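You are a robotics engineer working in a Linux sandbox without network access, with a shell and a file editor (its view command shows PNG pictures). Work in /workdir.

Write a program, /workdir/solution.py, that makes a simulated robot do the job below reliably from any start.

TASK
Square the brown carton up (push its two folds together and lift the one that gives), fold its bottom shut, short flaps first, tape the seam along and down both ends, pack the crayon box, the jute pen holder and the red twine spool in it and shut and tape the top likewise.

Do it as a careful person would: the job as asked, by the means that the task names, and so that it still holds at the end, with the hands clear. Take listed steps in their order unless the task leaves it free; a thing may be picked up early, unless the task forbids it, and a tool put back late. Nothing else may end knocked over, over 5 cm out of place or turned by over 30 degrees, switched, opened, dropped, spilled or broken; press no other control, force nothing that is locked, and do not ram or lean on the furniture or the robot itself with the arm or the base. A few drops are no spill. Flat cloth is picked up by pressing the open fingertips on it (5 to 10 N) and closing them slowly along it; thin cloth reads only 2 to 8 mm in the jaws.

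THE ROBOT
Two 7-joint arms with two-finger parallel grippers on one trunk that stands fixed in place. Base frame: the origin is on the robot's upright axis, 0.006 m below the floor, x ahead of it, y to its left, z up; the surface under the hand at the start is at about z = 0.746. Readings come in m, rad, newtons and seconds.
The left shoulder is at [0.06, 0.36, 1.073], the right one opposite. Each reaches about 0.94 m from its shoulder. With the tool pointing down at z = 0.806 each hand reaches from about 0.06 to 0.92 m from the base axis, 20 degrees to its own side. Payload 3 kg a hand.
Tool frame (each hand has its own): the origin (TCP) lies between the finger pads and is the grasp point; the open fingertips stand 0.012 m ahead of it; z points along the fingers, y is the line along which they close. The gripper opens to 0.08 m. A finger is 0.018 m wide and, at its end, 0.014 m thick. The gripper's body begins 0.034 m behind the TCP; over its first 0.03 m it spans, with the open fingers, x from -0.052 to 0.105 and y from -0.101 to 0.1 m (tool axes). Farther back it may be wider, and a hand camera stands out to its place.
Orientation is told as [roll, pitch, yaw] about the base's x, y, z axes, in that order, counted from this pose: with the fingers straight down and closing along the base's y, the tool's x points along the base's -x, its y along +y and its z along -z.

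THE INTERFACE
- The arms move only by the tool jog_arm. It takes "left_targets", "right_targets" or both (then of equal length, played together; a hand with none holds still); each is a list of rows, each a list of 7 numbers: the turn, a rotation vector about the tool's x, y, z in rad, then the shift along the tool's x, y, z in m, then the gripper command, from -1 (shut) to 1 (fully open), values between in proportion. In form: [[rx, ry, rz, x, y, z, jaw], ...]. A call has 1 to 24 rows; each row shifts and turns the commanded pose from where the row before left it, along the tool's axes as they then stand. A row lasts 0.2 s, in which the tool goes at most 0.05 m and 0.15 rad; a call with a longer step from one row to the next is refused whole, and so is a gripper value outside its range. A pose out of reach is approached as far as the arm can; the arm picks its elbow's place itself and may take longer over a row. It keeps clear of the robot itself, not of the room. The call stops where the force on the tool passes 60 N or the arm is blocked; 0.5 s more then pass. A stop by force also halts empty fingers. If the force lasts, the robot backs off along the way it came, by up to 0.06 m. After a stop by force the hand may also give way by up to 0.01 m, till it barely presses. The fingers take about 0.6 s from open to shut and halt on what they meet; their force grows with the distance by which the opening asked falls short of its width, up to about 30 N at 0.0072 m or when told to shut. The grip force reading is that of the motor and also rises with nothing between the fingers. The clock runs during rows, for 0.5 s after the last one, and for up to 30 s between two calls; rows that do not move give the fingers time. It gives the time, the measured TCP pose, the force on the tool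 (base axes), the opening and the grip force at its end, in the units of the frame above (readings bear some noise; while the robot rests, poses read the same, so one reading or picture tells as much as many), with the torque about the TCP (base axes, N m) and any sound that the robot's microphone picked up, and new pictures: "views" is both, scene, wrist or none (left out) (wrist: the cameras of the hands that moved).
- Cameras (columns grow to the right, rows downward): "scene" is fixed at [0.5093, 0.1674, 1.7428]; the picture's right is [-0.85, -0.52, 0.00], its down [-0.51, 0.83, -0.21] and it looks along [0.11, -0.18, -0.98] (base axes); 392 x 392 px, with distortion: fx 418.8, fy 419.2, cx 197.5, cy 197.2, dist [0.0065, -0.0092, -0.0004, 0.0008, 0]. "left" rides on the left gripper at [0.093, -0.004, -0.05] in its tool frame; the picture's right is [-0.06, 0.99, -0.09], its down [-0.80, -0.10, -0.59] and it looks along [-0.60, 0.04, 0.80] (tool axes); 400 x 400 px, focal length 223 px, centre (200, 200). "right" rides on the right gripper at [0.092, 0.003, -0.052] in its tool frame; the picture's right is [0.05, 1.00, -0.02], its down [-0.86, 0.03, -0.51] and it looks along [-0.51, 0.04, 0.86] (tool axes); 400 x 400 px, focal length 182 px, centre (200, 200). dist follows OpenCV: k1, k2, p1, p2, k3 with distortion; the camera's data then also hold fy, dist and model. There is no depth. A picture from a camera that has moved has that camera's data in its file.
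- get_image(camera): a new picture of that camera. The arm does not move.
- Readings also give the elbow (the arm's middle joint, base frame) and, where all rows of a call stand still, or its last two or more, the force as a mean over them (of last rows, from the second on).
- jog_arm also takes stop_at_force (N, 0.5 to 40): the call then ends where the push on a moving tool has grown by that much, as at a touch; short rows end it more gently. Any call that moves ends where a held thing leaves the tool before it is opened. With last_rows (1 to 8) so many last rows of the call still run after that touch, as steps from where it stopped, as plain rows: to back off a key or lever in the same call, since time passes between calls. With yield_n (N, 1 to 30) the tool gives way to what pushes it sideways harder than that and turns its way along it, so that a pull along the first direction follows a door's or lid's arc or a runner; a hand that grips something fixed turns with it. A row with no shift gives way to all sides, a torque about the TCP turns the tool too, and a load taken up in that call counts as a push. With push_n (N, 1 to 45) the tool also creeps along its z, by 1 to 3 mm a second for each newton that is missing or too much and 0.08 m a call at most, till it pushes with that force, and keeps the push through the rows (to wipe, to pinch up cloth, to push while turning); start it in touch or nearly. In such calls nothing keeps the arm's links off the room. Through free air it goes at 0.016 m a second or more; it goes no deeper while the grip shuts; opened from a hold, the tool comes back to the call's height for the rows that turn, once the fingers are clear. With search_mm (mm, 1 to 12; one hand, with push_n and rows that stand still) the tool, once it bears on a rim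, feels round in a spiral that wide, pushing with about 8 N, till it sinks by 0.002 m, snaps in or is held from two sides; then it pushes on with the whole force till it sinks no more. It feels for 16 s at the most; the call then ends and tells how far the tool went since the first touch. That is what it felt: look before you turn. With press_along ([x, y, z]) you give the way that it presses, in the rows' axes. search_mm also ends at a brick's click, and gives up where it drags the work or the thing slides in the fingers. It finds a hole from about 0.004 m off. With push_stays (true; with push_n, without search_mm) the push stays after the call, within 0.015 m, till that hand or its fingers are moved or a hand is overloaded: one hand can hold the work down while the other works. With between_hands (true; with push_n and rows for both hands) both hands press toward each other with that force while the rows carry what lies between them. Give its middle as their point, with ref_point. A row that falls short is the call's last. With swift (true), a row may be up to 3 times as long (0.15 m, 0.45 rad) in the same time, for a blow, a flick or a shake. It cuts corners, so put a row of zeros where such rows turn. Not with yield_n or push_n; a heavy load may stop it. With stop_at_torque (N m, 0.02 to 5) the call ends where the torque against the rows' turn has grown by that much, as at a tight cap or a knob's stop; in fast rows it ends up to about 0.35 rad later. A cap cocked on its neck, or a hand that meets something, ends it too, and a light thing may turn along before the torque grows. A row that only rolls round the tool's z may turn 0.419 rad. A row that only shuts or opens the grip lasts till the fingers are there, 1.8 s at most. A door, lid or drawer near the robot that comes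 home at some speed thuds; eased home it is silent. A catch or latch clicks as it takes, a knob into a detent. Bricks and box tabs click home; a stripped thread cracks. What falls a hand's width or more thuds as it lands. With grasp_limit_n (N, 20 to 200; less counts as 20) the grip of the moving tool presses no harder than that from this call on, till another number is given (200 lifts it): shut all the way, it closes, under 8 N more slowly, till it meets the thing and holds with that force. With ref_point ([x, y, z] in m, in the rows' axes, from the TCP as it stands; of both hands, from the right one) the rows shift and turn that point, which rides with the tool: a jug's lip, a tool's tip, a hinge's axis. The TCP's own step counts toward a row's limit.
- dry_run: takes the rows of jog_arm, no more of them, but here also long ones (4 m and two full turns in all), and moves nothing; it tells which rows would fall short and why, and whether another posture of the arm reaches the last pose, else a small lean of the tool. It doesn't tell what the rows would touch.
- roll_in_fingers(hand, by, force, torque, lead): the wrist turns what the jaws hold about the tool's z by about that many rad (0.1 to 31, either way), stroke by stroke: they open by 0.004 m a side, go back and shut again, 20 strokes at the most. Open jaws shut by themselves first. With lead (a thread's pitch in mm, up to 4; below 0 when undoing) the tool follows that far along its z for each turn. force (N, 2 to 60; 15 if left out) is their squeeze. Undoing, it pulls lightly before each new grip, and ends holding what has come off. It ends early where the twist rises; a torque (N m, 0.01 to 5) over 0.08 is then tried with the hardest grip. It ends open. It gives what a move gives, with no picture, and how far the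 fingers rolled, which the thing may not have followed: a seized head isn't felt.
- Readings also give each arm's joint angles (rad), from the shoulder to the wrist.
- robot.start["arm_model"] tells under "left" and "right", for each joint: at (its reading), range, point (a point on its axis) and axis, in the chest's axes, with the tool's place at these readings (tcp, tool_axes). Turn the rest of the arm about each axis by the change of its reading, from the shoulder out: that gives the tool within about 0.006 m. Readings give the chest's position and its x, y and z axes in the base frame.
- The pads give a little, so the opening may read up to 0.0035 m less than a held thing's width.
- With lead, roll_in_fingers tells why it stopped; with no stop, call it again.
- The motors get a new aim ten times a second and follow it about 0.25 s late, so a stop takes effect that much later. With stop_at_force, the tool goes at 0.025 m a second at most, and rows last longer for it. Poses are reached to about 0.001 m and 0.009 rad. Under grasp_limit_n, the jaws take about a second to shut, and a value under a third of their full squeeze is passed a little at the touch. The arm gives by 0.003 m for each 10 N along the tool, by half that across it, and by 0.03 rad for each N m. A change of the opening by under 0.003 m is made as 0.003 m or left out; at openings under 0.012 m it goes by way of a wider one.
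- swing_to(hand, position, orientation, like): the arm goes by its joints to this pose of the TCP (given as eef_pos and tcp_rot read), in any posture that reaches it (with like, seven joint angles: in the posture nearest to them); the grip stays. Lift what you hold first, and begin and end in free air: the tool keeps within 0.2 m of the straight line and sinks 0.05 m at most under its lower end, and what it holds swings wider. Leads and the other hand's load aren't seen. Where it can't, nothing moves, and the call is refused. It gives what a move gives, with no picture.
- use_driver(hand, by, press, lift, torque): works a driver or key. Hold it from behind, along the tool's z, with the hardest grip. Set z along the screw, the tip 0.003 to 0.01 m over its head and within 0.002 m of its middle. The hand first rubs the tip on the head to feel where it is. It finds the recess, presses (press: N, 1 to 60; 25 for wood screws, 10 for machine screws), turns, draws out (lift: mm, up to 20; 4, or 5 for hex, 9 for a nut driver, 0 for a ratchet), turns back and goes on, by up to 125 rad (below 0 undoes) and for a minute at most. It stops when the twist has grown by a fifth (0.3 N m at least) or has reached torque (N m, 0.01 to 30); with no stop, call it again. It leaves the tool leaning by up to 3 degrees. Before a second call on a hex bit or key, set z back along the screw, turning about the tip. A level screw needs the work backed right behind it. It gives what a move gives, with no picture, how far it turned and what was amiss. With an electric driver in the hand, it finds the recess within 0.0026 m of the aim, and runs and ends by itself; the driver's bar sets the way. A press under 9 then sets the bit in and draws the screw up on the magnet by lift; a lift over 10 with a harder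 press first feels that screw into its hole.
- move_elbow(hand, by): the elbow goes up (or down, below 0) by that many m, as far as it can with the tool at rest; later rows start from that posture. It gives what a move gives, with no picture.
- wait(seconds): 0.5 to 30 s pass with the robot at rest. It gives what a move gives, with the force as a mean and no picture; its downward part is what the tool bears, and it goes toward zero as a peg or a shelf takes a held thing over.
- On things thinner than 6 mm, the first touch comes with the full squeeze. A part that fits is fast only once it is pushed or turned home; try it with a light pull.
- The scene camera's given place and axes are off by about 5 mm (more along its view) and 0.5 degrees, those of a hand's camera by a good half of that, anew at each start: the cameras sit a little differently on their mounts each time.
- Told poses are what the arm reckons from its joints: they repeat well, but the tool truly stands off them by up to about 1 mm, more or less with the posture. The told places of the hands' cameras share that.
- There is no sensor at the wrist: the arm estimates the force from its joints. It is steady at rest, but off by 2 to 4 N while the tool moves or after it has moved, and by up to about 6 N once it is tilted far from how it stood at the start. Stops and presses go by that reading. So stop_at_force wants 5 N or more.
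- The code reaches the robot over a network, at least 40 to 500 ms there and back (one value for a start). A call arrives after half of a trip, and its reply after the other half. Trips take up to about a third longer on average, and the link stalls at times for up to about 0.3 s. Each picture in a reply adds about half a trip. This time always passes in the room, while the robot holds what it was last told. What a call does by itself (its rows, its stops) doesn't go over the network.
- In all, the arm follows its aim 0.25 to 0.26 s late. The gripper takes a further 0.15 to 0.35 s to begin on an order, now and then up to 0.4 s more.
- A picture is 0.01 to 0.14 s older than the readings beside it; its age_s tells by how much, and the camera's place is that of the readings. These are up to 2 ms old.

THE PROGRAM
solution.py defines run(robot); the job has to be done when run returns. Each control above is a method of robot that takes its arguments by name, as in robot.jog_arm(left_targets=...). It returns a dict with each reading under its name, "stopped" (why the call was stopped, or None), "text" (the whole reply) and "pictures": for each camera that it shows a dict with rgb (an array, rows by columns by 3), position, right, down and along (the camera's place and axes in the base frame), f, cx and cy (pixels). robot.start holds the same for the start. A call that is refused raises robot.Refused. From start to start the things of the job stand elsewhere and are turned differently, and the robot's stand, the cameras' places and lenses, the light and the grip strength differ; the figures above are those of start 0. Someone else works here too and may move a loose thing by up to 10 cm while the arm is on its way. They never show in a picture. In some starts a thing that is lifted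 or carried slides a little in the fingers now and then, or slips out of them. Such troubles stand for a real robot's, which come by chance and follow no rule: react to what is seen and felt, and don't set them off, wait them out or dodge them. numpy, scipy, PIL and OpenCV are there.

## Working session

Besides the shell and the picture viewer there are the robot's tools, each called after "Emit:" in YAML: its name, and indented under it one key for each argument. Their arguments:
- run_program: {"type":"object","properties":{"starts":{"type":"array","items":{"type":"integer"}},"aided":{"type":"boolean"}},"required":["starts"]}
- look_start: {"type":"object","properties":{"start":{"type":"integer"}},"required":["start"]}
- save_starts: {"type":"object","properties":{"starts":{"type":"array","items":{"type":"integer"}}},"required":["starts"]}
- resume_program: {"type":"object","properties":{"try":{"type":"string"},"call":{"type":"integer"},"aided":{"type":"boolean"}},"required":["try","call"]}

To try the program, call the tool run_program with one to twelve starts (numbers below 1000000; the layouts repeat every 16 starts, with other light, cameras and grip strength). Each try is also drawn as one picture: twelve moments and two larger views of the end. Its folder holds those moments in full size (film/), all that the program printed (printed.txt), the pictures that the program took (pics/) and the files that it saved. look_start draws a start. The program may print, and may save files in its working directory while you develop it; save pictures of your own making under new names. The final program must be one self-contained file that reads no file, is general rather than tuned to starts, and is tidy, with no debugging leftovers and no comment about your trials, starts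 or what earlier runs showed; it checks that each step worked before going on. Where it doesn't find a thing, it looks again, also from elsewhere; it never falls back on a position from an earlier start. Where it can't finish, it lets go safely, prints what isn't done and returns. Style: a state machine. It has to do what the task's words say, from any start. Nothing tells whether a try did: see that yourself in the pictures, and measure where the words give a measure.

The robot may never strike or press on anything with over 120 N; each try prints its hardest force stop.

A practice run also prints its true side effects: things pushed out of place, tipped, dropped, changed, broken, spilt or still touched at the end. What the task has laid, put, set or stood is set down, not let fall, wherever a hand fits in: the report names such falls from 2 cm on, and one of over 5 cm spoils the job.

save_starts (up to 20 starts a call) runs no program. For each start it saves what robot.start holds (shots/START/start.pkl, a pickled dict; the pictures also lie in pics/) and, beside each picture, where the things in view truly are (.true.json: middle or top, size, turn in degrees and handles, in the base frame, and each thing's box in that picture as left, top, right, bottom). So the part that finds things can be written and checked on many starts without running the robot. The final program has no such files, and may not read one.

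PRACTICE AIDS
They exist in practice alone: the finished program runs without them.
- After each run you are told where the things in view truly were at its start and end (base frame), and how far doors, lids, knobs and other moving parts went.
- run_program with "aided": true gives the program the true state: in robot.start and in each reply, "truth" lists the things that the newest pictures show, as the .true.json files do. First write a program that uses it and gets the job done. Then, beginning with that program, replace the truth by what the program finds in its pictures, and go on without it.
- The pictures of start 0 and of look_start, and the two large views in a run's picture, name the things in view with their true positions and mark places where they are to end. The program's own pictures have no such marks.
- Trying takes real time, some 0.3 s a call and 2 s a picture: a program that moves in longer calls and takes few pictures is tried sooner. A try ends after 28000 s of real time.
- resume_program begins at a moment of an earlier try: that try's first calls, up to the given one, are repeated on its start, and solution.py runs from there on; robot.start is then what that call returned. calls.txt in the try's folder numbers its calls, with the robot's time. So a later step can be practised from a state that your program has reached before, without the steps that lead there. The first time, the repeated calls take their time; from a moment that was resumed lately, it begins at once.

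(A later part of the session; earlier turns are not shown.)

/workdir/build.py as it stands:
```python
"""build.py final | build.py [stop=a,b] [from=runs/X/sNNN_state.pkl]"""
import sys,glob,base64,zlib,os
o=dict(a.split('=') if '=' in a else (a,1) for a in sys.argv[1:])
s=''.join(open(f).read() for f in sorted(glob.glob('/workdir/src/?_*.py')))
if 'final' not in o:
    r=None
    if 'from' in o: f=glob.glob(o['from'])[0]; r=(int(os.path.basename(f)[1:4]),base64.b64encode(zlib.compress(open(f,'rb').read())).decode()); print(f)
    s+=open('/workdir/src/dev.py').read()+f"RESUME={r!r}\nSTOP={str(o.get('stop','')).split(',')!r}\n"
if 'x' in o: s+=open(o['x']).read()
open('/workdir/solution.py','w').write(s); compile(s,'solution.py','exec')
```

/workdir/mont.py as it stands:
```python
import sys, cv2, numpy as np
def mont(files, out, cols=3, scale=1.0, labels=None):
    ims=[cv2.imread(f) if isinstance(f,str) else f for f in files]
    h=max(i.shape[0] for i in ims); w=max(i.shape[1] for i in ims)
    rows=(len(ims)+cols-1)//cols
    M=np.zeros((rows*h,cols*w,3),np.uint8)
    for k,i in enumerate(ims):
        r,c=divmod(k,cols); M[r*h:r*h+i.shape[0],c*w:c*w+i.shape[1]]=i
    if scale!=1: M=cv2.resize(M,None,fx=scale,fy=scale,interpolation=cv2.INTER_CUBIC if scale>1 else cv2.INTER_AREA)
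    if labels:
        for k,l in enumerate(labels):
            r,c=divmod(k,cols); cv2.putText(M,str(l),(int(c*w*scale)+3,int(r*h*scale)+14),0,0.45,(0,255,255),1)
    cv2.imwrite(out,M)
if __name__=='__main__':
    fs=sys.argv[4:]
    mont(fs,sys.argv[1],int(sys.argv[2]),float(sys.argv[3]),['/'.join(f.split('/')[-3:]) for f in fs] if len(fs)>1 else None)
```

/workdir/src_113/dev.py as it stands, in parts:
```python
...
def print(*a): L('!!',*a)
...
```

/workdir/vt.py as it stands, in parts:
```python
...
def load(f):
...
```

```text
truly, at the end (base frame, m): brown carton middle [0.568, 0.072, 0.794], turned -4.0 degrees; brown carton left top flap middle [0.492, 0.002, 0.843], turned to 90.2 degrees (shut 90.0, open 0.0); brown carton front top flap middle [0.565, 0.034, 0.847], turned to 90.3 degrees (shut 90.0, open 0.0); brown carton back top flap middle [0.566, -0.044, 0.847], turned to 90.3 degrees (shut 90.0, open 0.0); brown carton back wall middle [0.563, -0.082, 0.794], turned to 92.6 degrees (shut 90.0, open 0.0); brown carton left wall middle [0.454, 0.003, 0.794], turned to 87.4 degrees (shut 90.0, open 0.0); brown carton right top flap middle [0.639, -0.012, 0.843], turned to 90.4 degrees (shut 90.0, open 0.0); brown carton right wall middle [0.677, -0.013, 0.794], turned to 87.4 degrees (shut 90.0, open 0.0); red tape gun middle [0.699, -0.281, 0.768], turned 60.0 degrees
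truly, parts that move: brown carton left bottom flap turns from 90 (shut) to 0 (open) degrees: 0 at the start, 0 to 167.5 on the way, 89.7 at the end; brown carton back bottom flap turns from 90 (shut) to 0 (open) degrees: 0 at the start, 0 to 90.3 on the way, 90 at the end; brown carton right bottom flap turns from 90 (shut) to 0 (open) degrees: -0 at the start, -0 to 171.4 on the way, 89.7 at the end; brown carton front bottom flap turns from 90 (shut) to 0 (open) degrees: 0 at the start, 0 to 90.3 on the way, 90 at the end; brown carton left wall turns from 90 (shut) to 0 (open) degrees: 2 at the start, 2 to 93 on the way, 87.4 at the end; brown carton back wall turns from 90 (shut) to 0 (open) degrees: 178 at the start, 87 to 178 on the way, 92.6 at the end; brown carton right wall turns from 90 (shut) to 0 (open) degrees: 2 at the start, 2 to 93 on the way, 87.4 at the end; brown carton left top flap turns from 90 (shut) to 0 (open) degrees: 0 at the start, 0 to 170.6 on the way, 90.2 at the end
Done.

start 1004: the program ran to its end; ended at 811 s after 398 calls; force stops 0; side effects: none; picture: runs/113_start1004/film.png
truly, at the start (base frame, m): brown carton middle [0.654, 0.095, 0.743], turned -73.0 degrees; crayon box middle [0.799, 0.306, 0.753], turned -97.0 degrees; brown carton inside top [0.609, 0.081, 0.819], turned -73.0 degrees; jute pen holder middle [0.647, 0.431, 0.776], turned 128.0 degrees; red twine spool middle [0.542, 0.292, 0.763], turned 97.0 degrees; brown carton back bottom flap middle [0.611, -0.075, 0.752], turned to 0.0 degrees (shut 90.0, open 0.0); brown carton front bottom flap middle [0.567, 0.068, 0.743], turned to 0.0 degrees (shut 90.0, open 0.0); brown carton left bottom flap middle [0.56, 0.103, 0.749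], turned to 0.0 degrees (shut 90.0, open 0.0); brown carton right bottom flap middle [0.625, -0.108, 0.745], turned to -0.0 degrees (shut 90.0, open 0.0); brown carton back wall middle [0.698, -0.049, 0.752], turned to 178.0 degrees (shut 90.0, open 0.0); brown carton left wall middle [0.644, 0.128, 0.749], turned to 2.0 degrees (shut 90.0, open 0.0); brown carton right wall middle [0.708, -0.082, 0.745], turned to 2.0 degrees (shut 90.0, open 0.0)
truly, at the end (base frame, m): brown carton middle [0.645, 0.065, 0.796], turned -16.0 degrees; brown carton left top flap middle [0.557, 0.013, 0.845], turned to 90.2 degrees (shut 90.0, open 0.0); brown carton front top flap middle [0.635, 0.029, 0.849], turned to 90.3 degrees (shut 90.0, open 0.0); brown carton back top flap middle [0.619, -0.047, 0.849], turned to 90.3 degrees (shut 90.0, open 0.0); brown carton left wall middle [0.519, 0.022, 0.796], turned to 87.4 degrees (shut 90.0, open 0.0); brown carton back wall middle [0.609, -0.084, 0.796], turned to 92.6 degrees (shut 90.0, open 0.0); brown carton right top flap middle [0.697, -0.031, 0.845], turned to 90.8 degrees (shut 90.0, open 0.0); brown carton right wall middle [0.734, -0.041, 0.796], turned to 87.4 degrees (shut 90.0, open 0.0)
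truly, parts that move: brown carton back bottom flap turns from 90 (shut) to 0 (open) degrees: 0 at the start, -1.5 to 90.3 on the way, 90 at the end; brown carton front bottom flap turns from 90 (shut) to 0 (open) degrees: 0 at the start, -1.6 to 90.3 on the way, 90 at the end; brown carton left bottom flap turns from 90 (shut) to 0 (open) degrees: 0 at the start, 0 to 165 on the way, 89.7 at the end; brown carton right bottom flap turns from 90 (shut) to 0 (open) degrees: -0 at the start, -0 to 172 on the way, 89.7 at the end; brown carton back wall turns from 90 (shut) to 0 (open) degrees: 178 at the start, 84.2 to 178 on the way, 92.6 at the end; brown carton left wall turns from 90 (shut) to 0 (open) degrees: 2 at the start, 2 to 95.8 on the way, 87.4 at the end; brown carton right wall turns from 90 (shut) to 0 (open) degrees: 2 at the start, 2 to 95.8 on the way, 87.4 at the end; brown carton left top flap turns from 90 (shut) to 0 (open) degrees: 0 at the start, 0 to 168.9 on the way, 90.2 at the end
Done.

start 1005: the program ran to its end; ended at 809 s after 423 calls; force stops 0; side effects: none; picture: runs/113_start1005/film.png
truly, at the start (base frame, m): brown carton middle [0.646, -0.039, 0.746], turned -77.0 degrees; crayon box middle [0.804, 0.195, 0.756], turned -46.0 degrees; brown carton inside top [0.6, -0.049, 0.822], turned -77.0 degrees; jute pen holder middle [0.722, 0.262, 0.776], turned 104.0 degrees; red twine spool middle [0.628, 0.211, 0.765], turned 102.0 degrees; brown carton back bottom flap middle [0.59, -0.205, 0.755], turned to 0.0 degrees (shut 90.0, open 0.0); brown carton right bottom flap middle [0.602, -0.239, 0.748], turned to -0.0 degrees (shut 90.0, open 0.0); brown carton back wall middle [0.679, -0.185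, 0.755], turned to 178.0 degrees (shut 90.0, open 0.0); brown carton right wall middle [0.687, -0.219, 0.748], turned to 2.0 degrees (shut 90.0, open 0.0); brown carton back top flap middle [0.768, -0.165, 0.755], turned to 0.0 degrees (shut 90.0, open 0.0); brown carton right top flap middle [0.772, -0.2, 0.748], turned to -0.0 degrees (shut 90.0, open 0.0); red tape gun middle [0.675, -0.433, 0.773], turned -5.0 degrees; brown carton front bottom flap middle [0.557, -0.059, 0.746], turned to 0.0 degrees (shut 90.0, open 0.0); brown carton left bottom flap middle [0.553, -0.024, 0.752], turned to 0.0 degrees (shut 90.0, open 0.0); brown carton left wall middle [0.638, -0.005, 0.752], turned to 2.0 degrees (shut 90.0, open 0.0); brown carton front top flap middle [0.735, -0.019, 0.746], turned to 0.0 degrees (shut 90.0, open 0.0)
truly, at the end (base frame, m): brown carton middle [0.618, 0.06, 0.799], turned -12.0 degrees; brown carton left top flap middle [0.533, 0.001, 0.848], turned to 90.2 degrees (shut 90.0, open 0.0); brown carton front top flap middle [0.61, 0.023, 0.852], turned to 90.3 degrees (shut 90.0, open 0.0); brown carton back top flap middle [0.6, -0.054, 0.852], turned to 90.3 degrees (shut 90.0, open 0.0); brown carton back wall middle [0.593, -0.091, 0.799], turned to 92.5 degrees (shut 90.0, open 0.0); brown carton left wall middle [0.496, 0.008, 0.799], turned to 87.5 degrees (shut 90.0, open 0.0); brown carton right top flap middle [0.677, -0.032, 0.848], turned to 90.5 degrees (shut 90.0, open 0.0); brown carton right wall middle [0.715, -0.038, 0.799], turned to 87.5 degrees (shut 90.0, open 0.0)
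truly, parts that move: brown carton back bottom flap turns from 90 (shut) to 0 (open) degrees: 0 at the start, -0.1 to 90.3 on the way, 90 at the end; brown carton right bottom flap turns from 90 (shut) to 0 (open) degrees: -0 at the start, -0 to 172 on the way, 89.7 at the end; brown carton back wall turns from 90 (shut) to 0 (open) degrees: 178 at the start, 87.6 to 178 on the way, 92.5 at the end; brown carton right wall turns from 90 (shut) to 0 (open) degrees: 2 at the start, 2 to 92.4 on the way, 87.5 at the end; brown carton back top flap turns from 90 (shut) to 0 (open) degrees: 0 at the start, -97.2 to 90.3 on the way, 90.3 at the end; brown carton right top flap turns from 90 (shut) to 0 (open) degrees: -0 at the start, -0 to 171.3 on the way, 90.5 at the end; brown carton front bottom flap turns from 90 (shut) to 0 (open) degrees: 0 at the start, -0.2 to 90.3 on the way, 90 at the end; brown carton left bottom flap turns from 90 (shut) to 0 (open) degrees: 0 at the start, 0 to 167.9 on the way, 89.7 at the end
fold_short: the short flaps do not stay level
Done.

start 1006: the program ran to its end; ended at 807 s after 401 calls; force stops 0; side effects: none; picture: runs/113_start1006/film.png
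truly, at the start (base frame, m): brown carton middle [0.571, 0.155, 0.741], turned -36.0 degrees; crayon box middle [0.637, 0.43, 0.751], turned 94.0 degrees; brown carton inside top [0.543, 0.117, 0.818], turned -36.0 degrees; jute pen holder middle [0.413, 0.312, 0.776], turned -19.0 degrees; red twine spool middle [0.508, 0.422, 0.761], turned -61.0 degrees; brown carton back bottom flap middle [0.638, -0.008, 0.75], turned to 0.0 degrees (shut 90.0, open 0.0); brown carton back wall middle [0.692, 0.066, 0.75], turned to 178.0 degrees (shut 90.0, open 0.0); brown carton front bottom flap middle [0.517, 0.081, 0.741], turned to 0.0 degrees (shut 90.0, open 0.0); brown carton left bottom flap middle [0.491, 0.105, 0.747], turned to 0.0 degrees (shut 90.0, open 0.0); brown carton back top flap middle [0.746, 0.14, 0.75], turned to 0.0 degrees (shut 90.0, open 0.0); brown carton left wall middle [0.542, 0.175, 0.747], turned to 2.0 degrees (shut 90.0, open 0.0); carton leaflet middle [0.926, -0.028, 0.872], turned -107.0 degrees; brown carton left top flap middle [0.594, 0.246, 0.747], turned to 0.0 degrees (shut 90.0, open 0.0); red tape gun middle [0.578, -0.313, 0.768], turned 56.0 degrees; brown carton front top flap middle [0.625, 0.228, 0.741], turned to 0.0 degrees (shut 90.0, open 0.0)
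truly, at the end (base frame, m): brown carton middle [0.519, 0.096, 0.794], turned -2.0 degrees; brown carton left top flap middle [0.446, 0.023, 0.843], turned to 90.3 degrees (shut 90.0, open 0.0); brown carton front top flap middle [0.518, 0.057, 0.847], turned to 90.3 degrees (shut 90.0, open 0.0); brown carton back top flap middle [0.522, -0.02, 0.847], turned to 90.3 degrees (shut 90.0, open 0.0); brown carton back wall middle [0.521, -0.058, 0.794], turned to 92.5 degrees (shut 90.0, open 0.0); brown carton left wall middle [0.408, 0.022, 0.794], turned to 87.5 degrees (shut 90.0, open 0.0); brown carton right top flap middle [0.593, 0.015, 0.843], turned to 91.0 degrees (shut 90.0, open 0.0); brown carton right wall middle [0.632, 0.015, 0.794], turned to 87.5 degrees (shut 90.0, open 0.0); red tape gun middle [0.578, -0.313, 0.768], turned 58.0 degrees
truly, parts that move: brown carton back bottom flap turns from 90 (shut) to 0 (open) degrees: 0 at the start, 0 to 90.4 on the way, 90 at the end; brown carton back wall turns from 90 (shut) to 0 (open) degrees: 178 at the start, 85.3 to 178 on the way, 92.5 at the end; brown carton front bottom flap turns from 90 (shut) to 0 (open) degrees: 0 at the start, 0 to 90.3 on the way, 90 at the end; brown carton left bottom flap turns from 90 (shut) to 0 (open) degrees: 0 at the start, 0 to 166.6 on the way, 89.7 at the end; brown carton back top flap turns from 90 (shut) to 0 (open) degrees: 0 at the start, -97.7 to 90.3 on the way, 90.3 at the end; brown carton left wall turns from 90 (shut) to 0 (open) degrees: 2 at the start, 2 to 94.7 on the way, 87.5 at the end; brown carton left top flap turns from 90 (shut) to 0 (open) degrees: 0 at the start, 0 to 170.7 on the way, 90.3 at the end; brown carton front top flap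 turns from 90 (shut) to 0 (open) degrees: 0 at the start, -96.6 to 90.4 on the way, 90.3 at the end
Done.

start 1007: the program ran to its end; ended at 896 s after 409 calls; force stops 0; side effects: none; picture: runs/113_start1007/film.png
truly, at the start (base frame, m): brown carton middle [0.633, 0.046, 0.734], turned -106.0 degrees; crayon box middle [0.828, 0.285, 0.743], turned 17.0 degrees; brown carton inside top [0.588, 0.058, 0.811], turned -106.0 degrees; jute pen holder middle [0.645, 0.431, 0.768], turned -83.0 degrees; red twine spool middle [0.587, 0.243, 0.754], turned 166.0 degrees; brown carton back bottom flap middle [0.505, -0.074, 0.743], turned to 0.0 degrees (shut 90.0, open 0.0); brown carton right bottom flap middle [0.499, -0.109, 0.737], turned to -0.0 degrees (shut 90.0, open 0.0); brown carton back wall middle [0.593, -0.099, 0.743], turned to 178.0 degrees (shut 90.0, open 0.0); brown carton left bottom flap middle [0.559, 0.103, 0.741], turned to 0.0 degrees (shut 90.0, open 0.0); brown carton right wall middle [0.583, -0.133, 0.737], turned to 2.0 degrees (shut 90.0, open 0.0); brown carton front bottom flap middle [0.545, 0.07, 0.734], turned to 0.0 degrees (shut 90.0, open 0.0); brown carton left wall middle [0.643, 0.079, 0.741], turned to 2.0 degrees (shut 90.0, open 0.0); brown carton back top flap middle [0.68, -0.124, 0.743], turned to 0.0 degrees (shut 90.0, open 0.0); brown carton right top flap middle [0.667, -0.156, 0.737], turned to -0.0 degrees (shut 90.0, open 0.0); brown carton left top flap middle [0.727, 0.056, 0.741], turned to 0.0 degrees (shut 90.0, open 0.0)
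truly, at the end (base frame, m): brown carton middle [0.607, 0.062, 0.787], turned -10.0 degrees; brown carton left top flap middle [0.525, 0.0, 0.836], turned to 90.6 degrees (shut 90.0, open 0.0); brown carton front top flap middle [0.601, 0.024, 0.84], turned to 90.4 degrees (shut 90.0, open 0.0); brown carton back top flap middle [0.594, -0.053, 0.84], turned to 90.3 degrees (shut 90.0, open 0.0); brown carton left wall middle [0.487, 0.005, 0.787], turned to 87.5 degrees (shut 90.0, open 0.0); brown carton back wall middle [0.587, -0.09, 0.787], turned to 92.5 degrees (shut 90.0, open 0.0); brown carton right top flap middle [0.67, -0.028, 0.835], turned to 92.3 degrees (shut 90.0, open 0.0); red tape gun middle [0.705, -0.287, 0.761], turned 13.0 degrees
truly, parts that move: brown carton back bottom flap turns from 90 (shut) to 0 (open) degrees: 0 at the start, -0.6 to 90.4 on the way, 90 at the end; brown carton right bottom flap turns from 90 (shut) to 0 (open) degrees: -0 at the start, -0 to 172 on the way, 89.7 at the end; brown carton back wall turns from 90 (shut) to 0 (open) degrees: 178 at the start, 84.4 to 178 on the way, 92.5 at the end; brown carton left bottom flap turns from 90 (shut) to 0 (open) degrees: 0 at the start, 0 to 169.7 on the way, 89.7 at the end; brown carton right wall turns from 90 (shut) to 0 (open) degrees: 2 at the start, 2 to 95.6 on the way, 87.5 at the end; brown carton front bottom flap turns from 90 (shut) to 0 (open) degrees: 0 at the start, -0.8 to 90.4 on the way, 90 at the end; brown carton left wall turns from 90 (shut) to 0 (open) degrees: 2 at the start, 2 to 95.6 on the way, 87.5 at the end; brown carton back top flap turns from 90 (shut) to 0 (open) degrees: 0 at the start, -97.4 to 90.4 on the way, 90.3 at the end
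Done.

start 1008: the program ran to its end; ended at 1024 s after 492 calls; force stops 0; side effects: none; picture: runs/113_start1008/film.png
truly, at the start (base frame, m): brown carton middle [0.586, -0.062, 0.749], turned -90.0 degrees; crayon box middle [0.729, 0.243, 0.759], turned 90.0 degrees; brown carton inside top [0.539, -0.062, 0.826], turned -90.0 degrees; jute pen holder middle [0.517, 0.197, 0.781], turned 66.0 degrees; red twine spool middle [0.627, 0.295, 0.768], turned -64.0 degrees; brown carton back top flap middle [0.679, -0.211, 0.757], turned to 0.0 degrees (shut 90.0, open 0.0); brown carton back wall middle [0.587, -0.212, 0.757], turned to 178.0 degrees (shut 90.0, open 0.0); brown carton front top flap middle [0.678, -0.061, 0.749], turned to 0.0 degrees (shut 90.0, open 0.0); brown carton left top flap middle [0.673, -0.026, 0.755], turned to 0.0 degrees (shut 90.0, open 0.0); brown carton right top flap middle [0.675, -0.246, 0.751], turned to -0.0 degrees (shut 90.0, open 0.0); brown carton left wall middle [0.586, -0.027, 0.755], turned to 2.0 degrees (shut 90.0, open 0.0); brown carton right wall middle [0.587, -0.247, 0.751], turned to 2.0 degrees (shut 90.0, open 0.0); brown carton back bottom flap middle [0.496, -0.212, 0.757], turned to 0.2 degrees (shut 90.0, open 0.0); carton leaflet middle [0.947, -0.091, 0.879], turned -113.0 degrees; brown carton front bottom flap middle [0.495, -0.062, 0.749], turned to 0.0 degrees (shut 90.0, open 0.0); brown carton left bottom flap middle [0.499, -0.027, 0.755], turned to 0.0 degrees (shut 90.0, open 0.0)
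truly, at the end (base frame, m): brown carton middle [0.55, 0.084, 0.801], turned -4.0 degrees; brown carton left top flap middle [0.474, 0.014, 0.85], turned to 90.5 degrees (shut 90.0, open 0.0); brown carton front top flap middle [0.547, 0.045, 0.854], turned to 90.4 degrees (shut 90.0, open 0.0); brown carton back top flap middle [0.547, -0.032, 0.854], turned to 90.3 degrees (shut 90.0, open 0.0); brown carton left wall middle [0.436, 0.015, 0.801], turned to 87.5 degrees (shut 90.0, open 0.0); brown carton back wall middle [0.545, -0.07, 0.801], turned to 92.5 degrees (shut 90.0, open 0.0); brown carton right wall middle [0.659, -0.002, 0.801], turned to 87.5 degrees (shut 90.0, open 0.0); red tape gun middle [0.584, -0.39, 0.775], turned -58.0 degrees
truly, parts that move: brown carton back top flap turns from 90 (shut) to 0 (open) degrees: 0 at the start, -96.8 to 90.4 on the way, 90.3 at the end; brown carton back wall turns from 90 (shut) to 0 (open) degrees: 178 at the start, 82.4 to 178 on the way, 92.5 at the end; brown carton front top flap turns from 90 (shut) to 0 (open) degrees: 0 at the start, -97.6 to 90.4 on the way, 90.4 at the end; brown carton left top flap turns from 90 (shut) to 0 (open) degrees: 0 at the start, 0 to 170.6 on the way, 90.5 at the end; brown carton right top flap turns from 90 (shut) to 0 (open) degrees: -0 at the start, -0 to 172 on the way, 92.1 at the end; brown carton left wall turns from 90 (shut) to 0 (open) degrees: 2 at the start, 2 to 97.6 on the way, 87.5 at the end; brown carton right wall turns from 90 (shut) to 0 (open) degrees: 2 at the start, 2 to 97.6 on the way, 87.5 at the end; brown carton back bottom flap turns from 90 (shut) to 0 (open) degrees: 0.2 at the start, -0 to 90.4 on the way, 90 at the end
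pack: the pen holder is out of reach
Done.

start 1009: the program ran to its end; ended at 840 s after 412 calls; force stops 0; side effects: none; picture: runs/113_start1009/film.png
truly, at the start (base frame, m): brown carton middle [0.614, 0.016, 0.749], turned -86.0 degrees; crayon box middle [0.757, 0.284, 0.76], turned -97.0 degrees; brown carton inside top [0.567, 0.013, 0.825], turned -86.0 degrees; jute pen holder middle [0.503, 0.285, 0.783], turned 88.0 degrees; red twine spool middle [0.667, 0.366, 0.768], turned -141.0 degrees; brown carton back wall middle [0.625, -0.133, 0.758], turned to 178.0 degrees (shut 90.0, open 0.0); brown carton back top flap middle [0.716, -0.127, 0.758], turned to 0.0 degrees (shut 90.0, open 0.0); red tape gun middle [0.602, -0.341, 0.776], turned -38.0 degrees; brown carton back bottom flap middle [0.534, -0.14, 0.758], turned to 0.0 degrees (shut 90.0, open 0.0); brown carton front top flap middle [0.705, 0.023, 0.749], turned to 0.0 degrees (shut 90.0, open 0.0); carton leaflet middle [0.928, -0.021, 0.88], turned -90.0 degrees; brown carton left wall middle [0.611, 0.051, 0.755], turned to 2.0 degrees (shut 90.0, open 0.0); brown carton left top flap middle [0.699, 0.058, 0.755], turned to 0.0 degrees (shut 90.0, open 0.0); brown carton front bottom flap middle [0.523, 0.01, 0.749], turned to 0.0 degrees (shut 90.0, open 0.0); brown carton left bottom flap middle [0.524, 0.045, 0.755], turned to 0.0 degrees (shut 90.0, open 0.0)
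truly, at the end (base frame, m): brown carton middle [0.554, 0.077, 0.802], turned -5.0 degrees; brown carton left top flap middle [0.477, 0.008, 0.851], turned to 90.5 degrees (shut 90.0, open 0.0); brown carton front top flap middle [0.551, 0.039, 0.855], turned to 90.4 degrees (shut 90.0, open 0.0); brown carton back top flap middle [0.551, -0.038, 0.855], turned to 90.3 degrees (shut 90.0, open 0.0); brown carton left wall middle [0.439, 0.01, 0.802], turned to 87.5 degrees (shut 90.0, open 0.0); brown carton back wall middle [0.547, -0.076, 0.802], turned to 92.5 degrees (shut 90.0, open 0.0); brown carton right top flap middle [0.624, -0.007, 0.85], turned to 91.5 degrees (shut 90.0, open 0.0); brown carton right wall middle [0.662, -0.009, 0.802], turned to 87.5 degrees (shut 90.0, open 0.0); red tape gun middle [0.604, -0.342, 0.776], turned -38.0 degrees
truly, parts that move: brown carton back wall turns from 90 (shut) to 0 (open) degrees: 178 at the start, 76.6 to 178 on the way, 92.5 at the end; brown carton back top flap turns from 90 (shut) to 0 (open) degrees: 0 at the start, -97.2 to 90.4 on the way, 90.3 at the end; brown carton back bottom flap turns from 90 (shut) to 0 (open) degrees: 0 at the start, -0.6 to 90.4 on the way, 90 at the end; brown carton front top flap turns from 90 (shut) to 0 (open) degrees: 0 at the start, -96.9 to 90.4 on the way, 90.4 at the end; brown carton left wall turns from 90 (shut) to 0 (open) degrees: 2 at the start, 2 to 103.4 on the way, 87.5 at the end; brown carton left top flap turns from 90 (shut) to 0 (open) degrees: 0 at the start, 0 to 171.6 on the way, 90.5 at the end; brown carton front bottom flap turns from 90 (shut) to 0 (open) degrees: 0 at the start, -0.3 to 90.3 on the way, 90 at the end; brown carton left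 bottom flap turns from 90 (shut) to 0 (open) degrees: 0 at the start, 0 to 167.7 on the way, 89.7 at the end
Done.

start 1010: the program ran to its end; ended at 809 s after 398 calls; force stops 3, the hardest at 68 N; side effects: none; picture: runs/113_start1010/film.png
truly, at the start (base frame, m): brown carton middle [0.585, -0.027, 0.739], turned -109.0 degrees; crayon box middle [0.727, 0.205, 0.749], turned -14.0 degrees; brown carton inside top [0.54, -0.012, 0.815], turned -109.0 degrees; jute pen holder middle [0.5, 0.183, 0.771], turned -106.0 degrees; red twine spool middle [0.597, 0.23, 0.759], turned -38.0 degrees; brown carton back top flap middle [0.623, -0.199, 0.748], turned to 0.0 degrees (shut 90.0, open 0.0); brown carton right top flap middle [0.608, -0.231, 0.741], turned to -0.0 degrees (shut 90.0, open 0.0); brown carton back wall middle [0.536, -0.169, 0.748], turned to 178.0 degrees (shut 90.0, open 0.0); brown carton right wall middle [0.525, -0.203, 0.741], turned to 2.0 degrees (shut 90.0, open 0.0); brown carton front top flap middle [0.671, -0.057, 0.739], turned to 0.0 degrees (shut 90.0, open 0.0); carton leaflet middle [0.928, -0.128, 0.87], turned -97.0 degrees; brown carton left top flap middle [0.679, -0.022, 0.745], turned to 0.0 degrees (shut 90.0, open 0.0); brown carton left bottom flap middle [0.513, 0.034, 0.745], turned to 0.0 degrees (shut 90.0, open 0.0); red tape gun middle [0.556, -0.422, 0.766], turned -11.0 degrees; brown carton back bottom flap middle [0.45, -0.14, 0.748], turned to 0.0 degrees (shut 90.0, open 0.0); brown carton left wall middle [0.596, 0.006, 0.745], turned to 2.0 degrees (shut 90.0, open 0.0)
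truly, at the end (base frame, m): brown carton middle [0.481, -0.231, 0.792], turned 12.0 degrees; crayon box middle [0.697, 0.185, 0.749], turned -28.0 degrees; brown carton inside top [0.497, -0.306, 0.745], turned 12.0 degrees; jute pen holder middle [0.711, 0.392, 0.771], turned -108.0 degrees; red twine spool middle [0.6, 0.344, 0.759], turned -37.0 degrees; brown carton front top flap middle [0.475, -0.201, 0.869], turned to -52.0 degrees (shut 90.0, open 0.0); brown carton left top flap middle [0.39, -0.329, 0.879], turned to -1.5 degrees (shut 90.0, open 0.0); brown carton back top flap middle [0.525, -0.408, 0.87], turned to -49.2 degrees (shut 90.0, open 0.0); brown carton left wall middle [0.391, -0.329, 0.792], turned to 87.7 degrees (shut 90.0, open 0.0); brown carton back wall middle [0.519, -0.38, 0.792], turned to 92.3 degrees (shut 90.0, open 0.0); brown carton right top flap middle [0.61, -0.281, 0.879], turned to -0.8 degrees (shut 90.0, open 0.0); red tape gun middle [0.556, -0.424, 0.766], turned -10.0 degrees; brown carton left bottom flap middle [0.428, -0.319, 0.743], turned to 89.9 degrees (shut 90.0, open 0.0); brown carton front bottom flap middle [0.489, -0.268, 0.739], turned to 90.2 degrees (shut 90.0, open 0.0); brown carton back bottom flap middle [0.511, -0.342, 0.739], turned to 90.2 degrees (shut 90.0, open 0.0); brown carton right wall middle [0.609, -0.282, 0.792], turned to 87.7 degrees (shut 90.0, open 0.0)
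truly, parts that move: brown carton back top flap turns from 90 (shut) to 0 (open) degrees: 0 at the start, -97.3 to 0.8 on the way, -49.2 at the end; brown carton right top flap turns from 90 (shut) to 0 (open) degrees: -0 at the start, -1.4 to 0.3 on the way, -0.8 at the end; brown carton back wall turns from 90 (shut) to 0 (open) degrees: 178 at the start, 84.3 to 178 on the way, 92.3 at the end; brown carton right wall turns from 90 (shut) to 0 (open) degrees: 2 at the start, 2 to 95.7 on the way, 87.7 at the end; brown carton front top flap turns from 90 (shut) to 0 (open) degrees: 0 at the start, -97.4 to 0.9 on the way, -52 at the end; brown carton left top flap turns from 90 (shut) to 0 (open) degrees: 0 at the start, -1.8 to 0 on the way, -1.5 at the end; brown carton left bottom flap turns from 90 (shut) to 0 (open) degrees: 0 at the start, 0 to 170.1 on the way, 89.9 at the end; brown carton back bottom flap turns from 90 (shut) to 0 (open) degrees: 0 at the start, 0 to 90.3 on the way, 90.2 at the end
make_room: stopped in row 4 (left hand): the held thing left the tool; the commanded pose is now the measured one
pack: the left forearm leant on something, up to 30 N
recover: the carton does not stand as it should
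recover: the carton does not stand as it should
spread: a long flap sprang back
pack: stopped in row 6 (left hand): the force on the tool passed its limit at 68 N (the readings are from after the stop) (hand on the other arm); the commanded pose is now the measured one
pack: stopped in row 6 (left hand): the force on the tool passed its limit at 68 N (the readings are from after the stop) (hand on the other arm); the commanded pose is now the measured one
pack: stopped in row 6 (left hand): the force on the tool passed its limit at 68 N (the readings are from after the stop) (hand on the other arm); the commanded pose is now the measured one
Not done: packing the crayon box, packing the twine spool, packing the pen holder, shutting and taping the top

start 1011: the program ran to its end; ended at 824 s after 399 calls; force stops 0; side effects: none; picture: runs/113_start1011/film.png
truly, at the start (base frame, m): brown carton middle [0.631, 0.188, 0.739], turned -56.0 degrees; crayon box middle [0.754, 0.366, 0.748], turned -105.0 degrees; brown carton inside top [0.592, 0.161, 0.815], turned -56.0 degrees; jute pen holder middle [0.522, 0.391, 0.77], turned -63.0 degrees; red twine spool middle [0.594, 0.473, 0.758], turned 173.0 degrees; brown carton back bottom flap middle [0.64, 0.012, 0.748], turned to 0.0 degrees (shut 90.0, open 0.0); brown carton front bottom flap middle [0.555, 0.136, 0.739], turned to 0.0 degrees (shut 90.0, open 0.0); brown carton left bottom flap middle [0.539, 0.167, 0.745], turned to 0.0 degrees (shut 90.0, open 0.0); brown carton back wall middle [0.715, 0.064, 0.748], turned to 178.0 degrees (shut 90.0, open 0.0); brown carton left wall middle [0.611, 0.217, 0.745], turned to 2.0 degrees (shut 90.0, open 0.0)
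truly, at the end (base frame, m): brown carton middle [0.589, 0.087, 0.792], turned -8.0 degrees; brown carton left top flap middle [0.509, 0.022, 0.841], turned to 90.3 degrees (shut 90.0, open 0.0); brown carton front top flap middle [0.584, 0.049, 0.845], turned to 90.4 degrees (shut 90.0, open 0.0); brown carton back top flap middle [0.58, -0.028, 0.845], turned to 90.3 degrees (shut 90.0, open 0.0); brown carton left wall middle [0.471, 0.026, 0.792], turned to 87.4 degrees (shut 90.0, open 0.0); brown carton back wall middle [0.574, -0.066, 0.792], turned to 92.6 degrees (shut 90.0, open 0.0)
truly, parts that move: brown carton back bottom flap turns from 90 (shut) to 0 (open) degrees: 0 at the start, -2.4 to 90.4 on the way, 90.2 at the end; brown carton front bottom flap turns from 90 (shut) to 0 (open) degrees: 0 at the start, -2.6 to 90.3 on the way, 90 at the end; brown carton left bottom flap turns from 90 (shut) to 0 (open) degrees: 0 at the start, 0 to 163.9 on the way, 89.7 at the end; brown carton back wall turns from 90 (shut) to 0 (open) degrees: 178 at the start, 87.2 to 178 on the way, 92.6 at the end; brown carton left wall turns from 90 (shut) to 0 (open) degrees: 2 at the start, 2 to 92.8 on the way, 87.4 at the end; brown carton left top flap turns from 90 (shut) to 0 (open) degrees: 0 at the start, 0 to 169.4 on the way, 90.3 at the end; brown carton front top flap turns from 90 (shut) to 0 (open) degrees: 0 at the start, -96.4 to 90.4 on the way, 90.4 at the end; brown carton back top flap turns from 90 (shut) to 0 (open) degrees: 0 at the start, -98.1 to 90.3 on the way, 90.3 at the end
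Done.
```

View /workdir/runs/113_start1010/film.png

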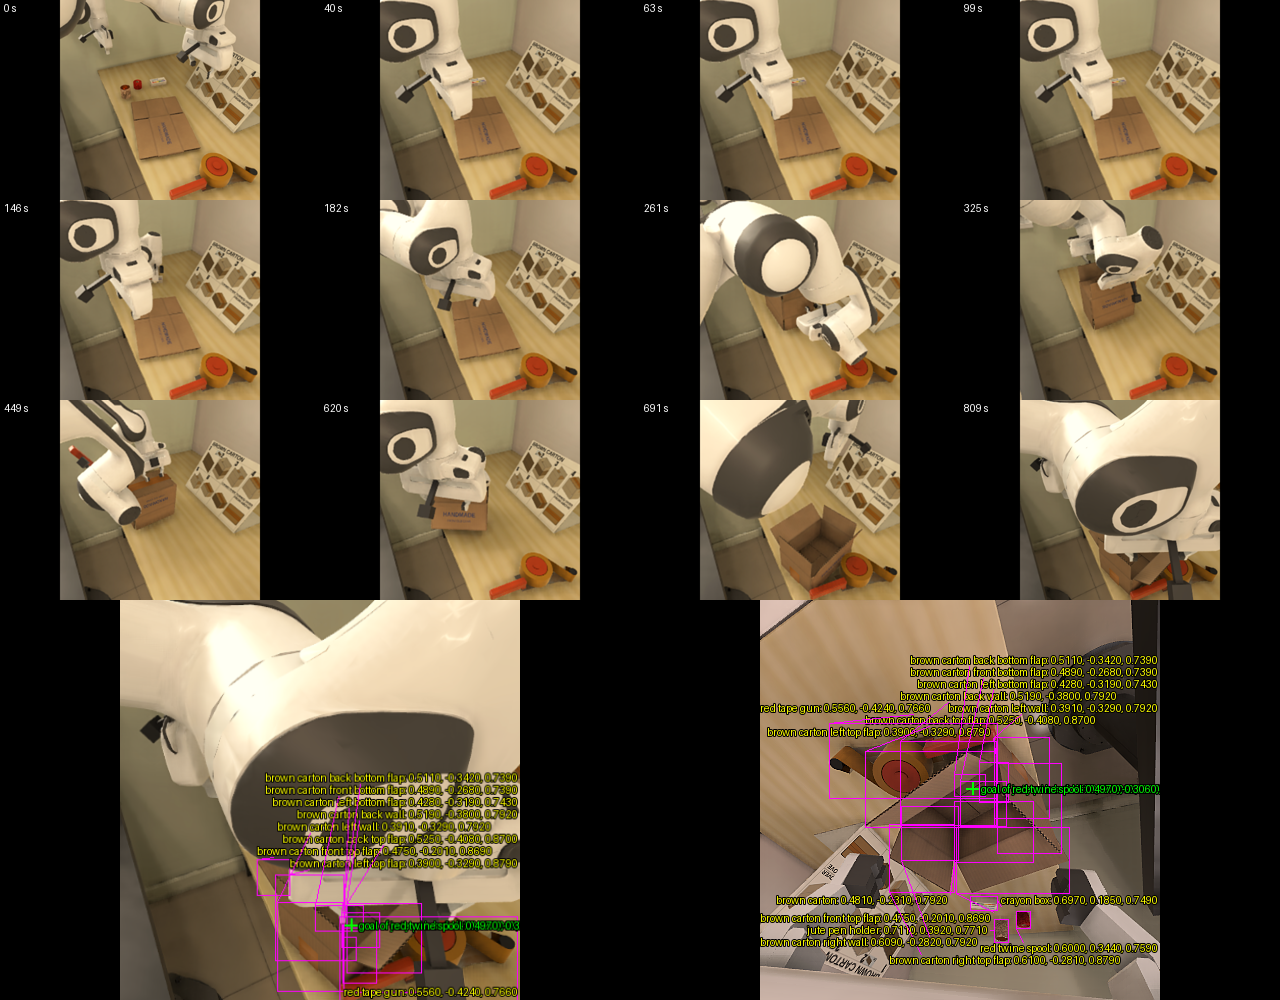

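```bash
cd /workdir; python3 build.py; ls runs/113_start1010/pics | grep png | tr '\n' ' ' | tail -c 1200
```

```text
000_left.png 000_right.png 000_scene.png 002_scene.png 003_left.png 004_right.png 009_left.png 010_right.png 025_left.png 027_left.png 038_left.png 040_left.png 050_left.png 053_left.png 070_left.png 072_left.png 089_left.png 091_left.png 107_left.png 109_left.png 123_left.png 124_right.png 132_left.png 133_right.png 148_left.png 149_right.png 165_left.png 166_right.png 182_left.png 183_right.png 194_left.png 195_right.png 204_left.png 205_right.png 212_right.png 214_right.png 217_right.png 222_right.png 273_left.png 274_right.png 278_left.png 279_right.png 295_left.png 296_right.png 311_left.png 312_right.png 319_left.png 320_right.png 327_left.png 329_left.png 336_left.png 338_left.png 355_left.png 356_right.png 360_left.png 361_right.png 366_left.png 367_right.png 373_left.png 374_right.png 378_left.png 379_right.png 384_left.png 385_right.png 391_left.png 392_right.png 396_left.png 397_right.png 401_left.png 402_right.png 410_left.png 411_right.png 417_left.png 418_right.png 426_left.png 427_right.png 435_left.png 436_right.png 444_left.png 445_right.png 
```

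Emit:
run_program:
  starts: [1010]
  aided: true

```text
start 1010: the program ran to its end; ended at 1310 s after 669 calls; force stops 0; side effects: none; picture: runs/114_start1010/film.png
truly, at the start (base frame, m): brown carton middle [0.585, -0.027, 0.739], turned -109.0 degrees; crayon box middle [0.727, 0.205, 0.749], turned -14.0 degrees; brown carton inside top [0.54, -0.012, 0.815], turned -109.0 degrees; jute pen holder middle [0.5, 0.183, 0.771], turned -106.0 degrees; red twine spool middle [0.597, 0.23, 0.759], turned -38.0 degrees; brown carton back top flap middle [0.623, -0.199, 0.748], turned to 0.0 degrees (shut 90.0, open 0.0); brown carton right top flap middle [0.608, -0.231, 0.741], turned to -0.0 degrees (shut 90.0, open 0.0); brown carton back wall middle [0.536, -0.169, 0.748], turned to 178.0 degrees (shut 90.0, open 0.0); brown carton right wall middle [0.525, -0.203, 0.741], turned to 2.0 degrees (shut 90.0, open 0.0); brown carton front top flap middle [0.671, -0.057, 0.739], turned to 0.0 degrees (shut 90.0, open 0.0); carton leaflet middle [0.928, -0.128, 0.87], turned -97.0 degrees; brown carton left top flap middle [0.679, -0.022, 0.745], turned to 0.0 degrees (shut 90.0, open 0.0); brown carton left bottom flap middle [0.513, 0.034, 0.745], turned to 0.0 degrees (shut 90.0, open 0.0); red tape gun middle [0.556, -0.422, 0.766], turned -11.0 degrees; brown carton back bottom flap middle [0.45, -0.14, 0.748], turned to 0.0 degrees (shut 90.0, open 0.0); brown carton left wall middle [0.596, 0.006, 0.745], turned to 2.0 degrees (shut 90.0, open 0.0)
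truly, at the end (base frame, m): brown carton middle [0.551, 0.079, 0.792], turned -1.0 degrees; carton leaflet middle [0.967, -0.122, 0.87], turned -91.0 degrees; brown carton right top flap middle [0.626, -0.001, 0.84], turned to 91.9 degrees (shut 90.0, open 0.0); brown carton right wall middle [0.664, 0.0, 0.792], turned to 87.4 degrees (shut 90.0, open 0.0); red tape gun middle [0.81, -0.225, 0.764], turned -86.0 degrees; brown carton back top flap middle [0.555, -0.036, 0.845], turned to 90.3 degrees (shut 90.0, open 0.0); brown carton front top flap middle [0.55, 0.041, 0.845], turned to 90.3 degrees (shut 90.0, open 0.0); brown carton back wall middle [0.554, -0.074, 0.792], turned to 92.6 degrees (shut 90.0, open 0.0); brown carton left top flap middle [0.479, 0.006, 0.841], turned to 90.4 degrees (shut 90.0, open 0.0); brown carton left wall middle [0.44, 0.005, 0.792], turned to 87.4 degrees (shut 90.0, open 0.0)
truly, parts that move: brown carton back top flap turns from 90 (shut) to 0 (open) degrees: 0 at the start, -97 to 90.4 on the way, 90.3 at the end; brown carton right top flap turns from 90 (shut) to 0 (open) degrees: -0 at the start, -0 to 172 on the way, 91.9 at the end; brown carton back wall turns from 90 (shut) to 0 (open) degrees: 178 at the start, 84 to 178 on the way, 92.6 at the end; brown carton right wall turns from 90 (shut) to 0 (open) degrees: 2 at the start, 2 to 96 on the way, 87.4 at the end; brown carton front top flap turns from 90 (shut) to 0 (open) degrees: 0 at the start, -96.8 to 90.4 on the way, 90.3 at the end; brown carton left top flap turns from 90 (shut) to 0 (open) degrees: 0 at the start, 0 to 169.2 on the way, 90.4 at the end; brown carton left bottom flap turns from 90 (shut) to 0 (open) degrees: 0 at the start, 0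 to 170.3 on the way, 89.7 at the end; brown carton back bottom flap turns from 90 (shut) to 0 (open) degrees: 0 at the start, -0.8 to 90.4 on the way, 90 at the end
```

```bash
cd /workdir; grep -E "^(==|!!)" runs/114_start1010/log.txt | cut -c1-150; sed -n 325,362p runs/113_start1010/calls.txt | tr '\n' ';' | cut -c1-1200
```

```text
== 0 survey t=0 LW=2 carton:585,-27,739/-109 wall:536,-169,748/0 gun:556,-422,766/-11 box:727,205,749/-14 spool:597,230,759/-38 holder:500,183,771/-10
== 9 feel_table t=12 LW=2
== 14 make_room t=34 LW=2
!! make_room: stopped in row 4 (left hand): the held thing left the tool; the commanded pose is now the measured one
== 28 recover t=62 LW=2
== 28 retrieve t=62 LW=2
== 66 recover t=126 LW=2
== 66 make_room t=126 LW=2
== 66 slide t=126 LW=2
== 74 slide t=142 LW=2
== 79 square t=147 LW=2
== 87 stand_up t=176 LW=73
== 107 fold_short t=219 LW=85
== 122 turn_along t=248 BB=-1 FB=-1 LB=96 RB=97 LW=87 carton:468,16,866/-95/t90
== 133 fold_long t=271 FB=-1 LB=93 RB=93 LW=87
== 142 tape t=293 BB=46 FB=46 LB=91 RB=91 LW=87 carton:552,75,866/178/t90 wall:541,-78,866/0
!! tape: stopped in row 8 (right hand): the held thing left the tool; the commanded pose is now the measured one
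== 157 recover t=318 BB=46 FB=46 LB=91 RB=91 LW=87 gun:454,-428,764/81/t176
== 162 retrieve t=323 BB=46 FB=46 LB=91 RB=91 LW=87 gun:451,-428,765/81/t174
== 203 retrieve t=414 BB=46 FB=46 LB=91 RB=91 LW=87
== 211 recover t=425 BB=46 FB=46 LB=91 RB=91 LW=87
== 216 fold_long t=437 BB=46 FB=46 LB=91 RB=91 LW=87
== 225 tape t=458 BB=48 FB=48 LB=90 RB=90 LW=87
== 280 check_tape t=589 BB=90 FB=90 LB=90 RB=90 FT=1 LW=87 carton:551,77,866/180/t90 wall:543,-76,866/0
== 290 tip_on_end t=609 BB=90 FB=90 LB=90 RB=90 FT=1 LW=87
== 305 set_upright t=644 BB=90 FB=90 LB=90 RB=90 FT=1 LW=87
== 320 spread t=677 BB=90 FB=90 LB=90 RB=90 FT=1 LW=88
== 328 pack t=697 BB=90 FB=90 LB=90 RB=90 BT=-49 FT=-49 LW=88
== 349 pack t=737 BB=90 FB=90 LB=90 RB=90 BT=-49 FT=-49 LW=88
== 379 pack t=785 BB=90 FB=90 LB=90 RB=90 BT=-49 FT=-49 LW=88
== 400 pack t=823 BB=90 FB=90 LB=90 RB=90 BT=-49 FT=-49 LW=88
== 400 raise_long t=823 BB=90 FB=90 LB=90 RB=90 BT=-49 FT=-49 LW=88
== 408 turn_across t=842 BB=90 FB=90 LB=90 RB=90 BT=1 LW=88 spool:550,34,787/-40
== 419 fold_short t=865 BB=90 FB=90 LB=90 RB=90 LW=88
== 434 turn_along t=894 BB=90 FB=90 LB=90 RB=90 LT=90 RT=92 LW=88 wall:628,4,792/0 holder:590,-1,799/-40
== 445 fold_long t=915 BB=90 FB=90 LB=90 RB=90 LT=90 RT=92 LW=87
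== 454 tape t=936 BB=90 FB=90 LB=90 RB=90 BT=43 FT=43 LT=90 RT=92 LW=87
!! tape: stopped in row 16 (right hand): the held thing left the tool; the commanded pose is now the measured one
== 510 recover t=1056 BB=90 FB=90 LB=90 RB=90 BT=90 FT=90 LT=91 RT=92 LW=87 carton:550,79,792/-2/t90 wall:552,-75,792/0 box:550,4,753/-92 spool:551,35
== 515 retrieve t=1062 BB=90 FB=90 LB=90 RB=90 BT=90 FT=90 LT=91 RT=92 LW=87
!! retrieve: the right hand fell short
== 534 recover t=1090 BB=90 FB=90 LB=90 RB=90 BT=90 FT=90 LT=91 RT=92 LW=87
== 539 retrieve t=1094 BB=90 FB=90 LB=90 RB=90 BT=90 FT=90 LT=91 RT=92 LW=87
!! retrieve: the right forearm leant on something, up to 7 N
== 559 recover t=1129 BB=90 FB=90 LB=90 RB=90 BT=90 FT=90 LT=91 RT=92 LW=87
== 564 check_tape t=1135 BB=90 FB=90 LB=90 RB=90 BT=90 FT=90 LT=91 RT=92 LW=87
== 574 retrieve t=1155 BB=90 FB=90 LB=90 RB=90 BT=90 FT=90 LT=91 RT=92 LW=87
!! retrieve: the right forearm leant on something, up to 10 N
== 594 recover t=1190 BB=90 FB=90 LB=90 RB=90 BT=90 FT=90 LT=91 RT=92 LW=87
== 599 retrieve t=1195 BB=90 FB=90 LB=90 RB=90 BT=90 FT=90 LT=91 RT=92 LW=87
!! retrieve: the right forearm leant on something, up to 7 N
== 619 recover t=1230 BB=90 FB=90 LB=90 RB=90 BT=90 FT=90 LT=91 RT=92 LW=87 wall:554,-74,792/0 box:552,5,753/-92 holder:549,-36,798/-130
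== 624 retrieve t=1235 BB=90 FB=90 LB=90 RB=90 BT=90 FT=90 LT=91 RT=92 LW=87
!! retrieve: the right forearm leant on something, up to 9 N
== 644 recover t=1270 BB=90 FB=90 LB=90 RB=90 BT=90 FT=90 LT=90 RT=92 LW=87 carton:552,80,792/-1/t90 spool:553,36,786/-37
== 649 retrieve t=1275 BB=90 FB=90 LB=90 RB=90 BT=90 FT=90 LT=90 RT=92 LW=87
!! retrieve: the right forearm leant on something, up to 5 N
!! Not done: putting the tape gun back
== end 669 BB=90 FB=90 LB=90 RB=90 BT=90 FT=90 LT=90 RT=92 LW=87
325 672.6 s get_image;326 673.2 s get_image;327 677.1 s jog_arm;328 678.5 s swing_to;329 680.0 s swing_to;330 680.4 s get_image;331 680.9 s get_image;332 684.8 s jog_arm;333 687.5 s swing_to;334 691.0 s swing_to;335 691.3 s get_image;336 691.9 s get_image;337 694.2 s jog_arm;338 695.3 s jog_arm;339 698.9 s jog_arm;340 700.4 s swing_to;341 703.8 s swing_to;342 704.1 s get_image;343 704.6 s get_image;344 707.9 s jog_arm;345 709.4 s swing_to;346 710.9 s swing_to;347 711.2 s get_image;348 711.7 s get_image;349 715.8 s jog_arm;350 717.8 s swing_to;351 721.3 s swing_to;352 721.7 s get_image;353 722.2 s get_image;354 726.5 s jog_arm;355 732.0 s jog_arm;356 736.8 s jog_arm;357 738.8 s jog_arm;358 740.1 s swing_to;359 746.3 s swing_to;360 746.7 s get_image;361 747.2 s get_image;362 749.4 s jog_arm;
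```

```bash
cd /workdir && python3 - <<'E'
import cv2
from mont import mont
n=['319_left','320_right','327_left','329_left','336_left','338_left','355_left','356_right']
mont([cv2.imread(f'runs/113_start1010/pics/{x}.png') for x in n],'v/a.png',4,1.0,n)
import json
for x in n:
    j=json.load(open(f'runs/113_start1010/pics/{x}.json')); print(x,j.get('position'),j.get('t'))
E
```

```text
319_left [0.3718, 0.2407, 1.1209] None
320_right [0.3438, -0.2089, 1.1181] None
327_left [0.6253, 0.2956, 0.9565] None
329_left [0.6249, 0.2953, 0.8769] None
336_left [0.5902, 0.2417, 0.9574] None
338_left [0.5902, 0.2426, 0.8775] None
355_left [0.3758, 0.2444, 1.1202] None
356_right [0.3424, -0.2065, 1.1181] None
```

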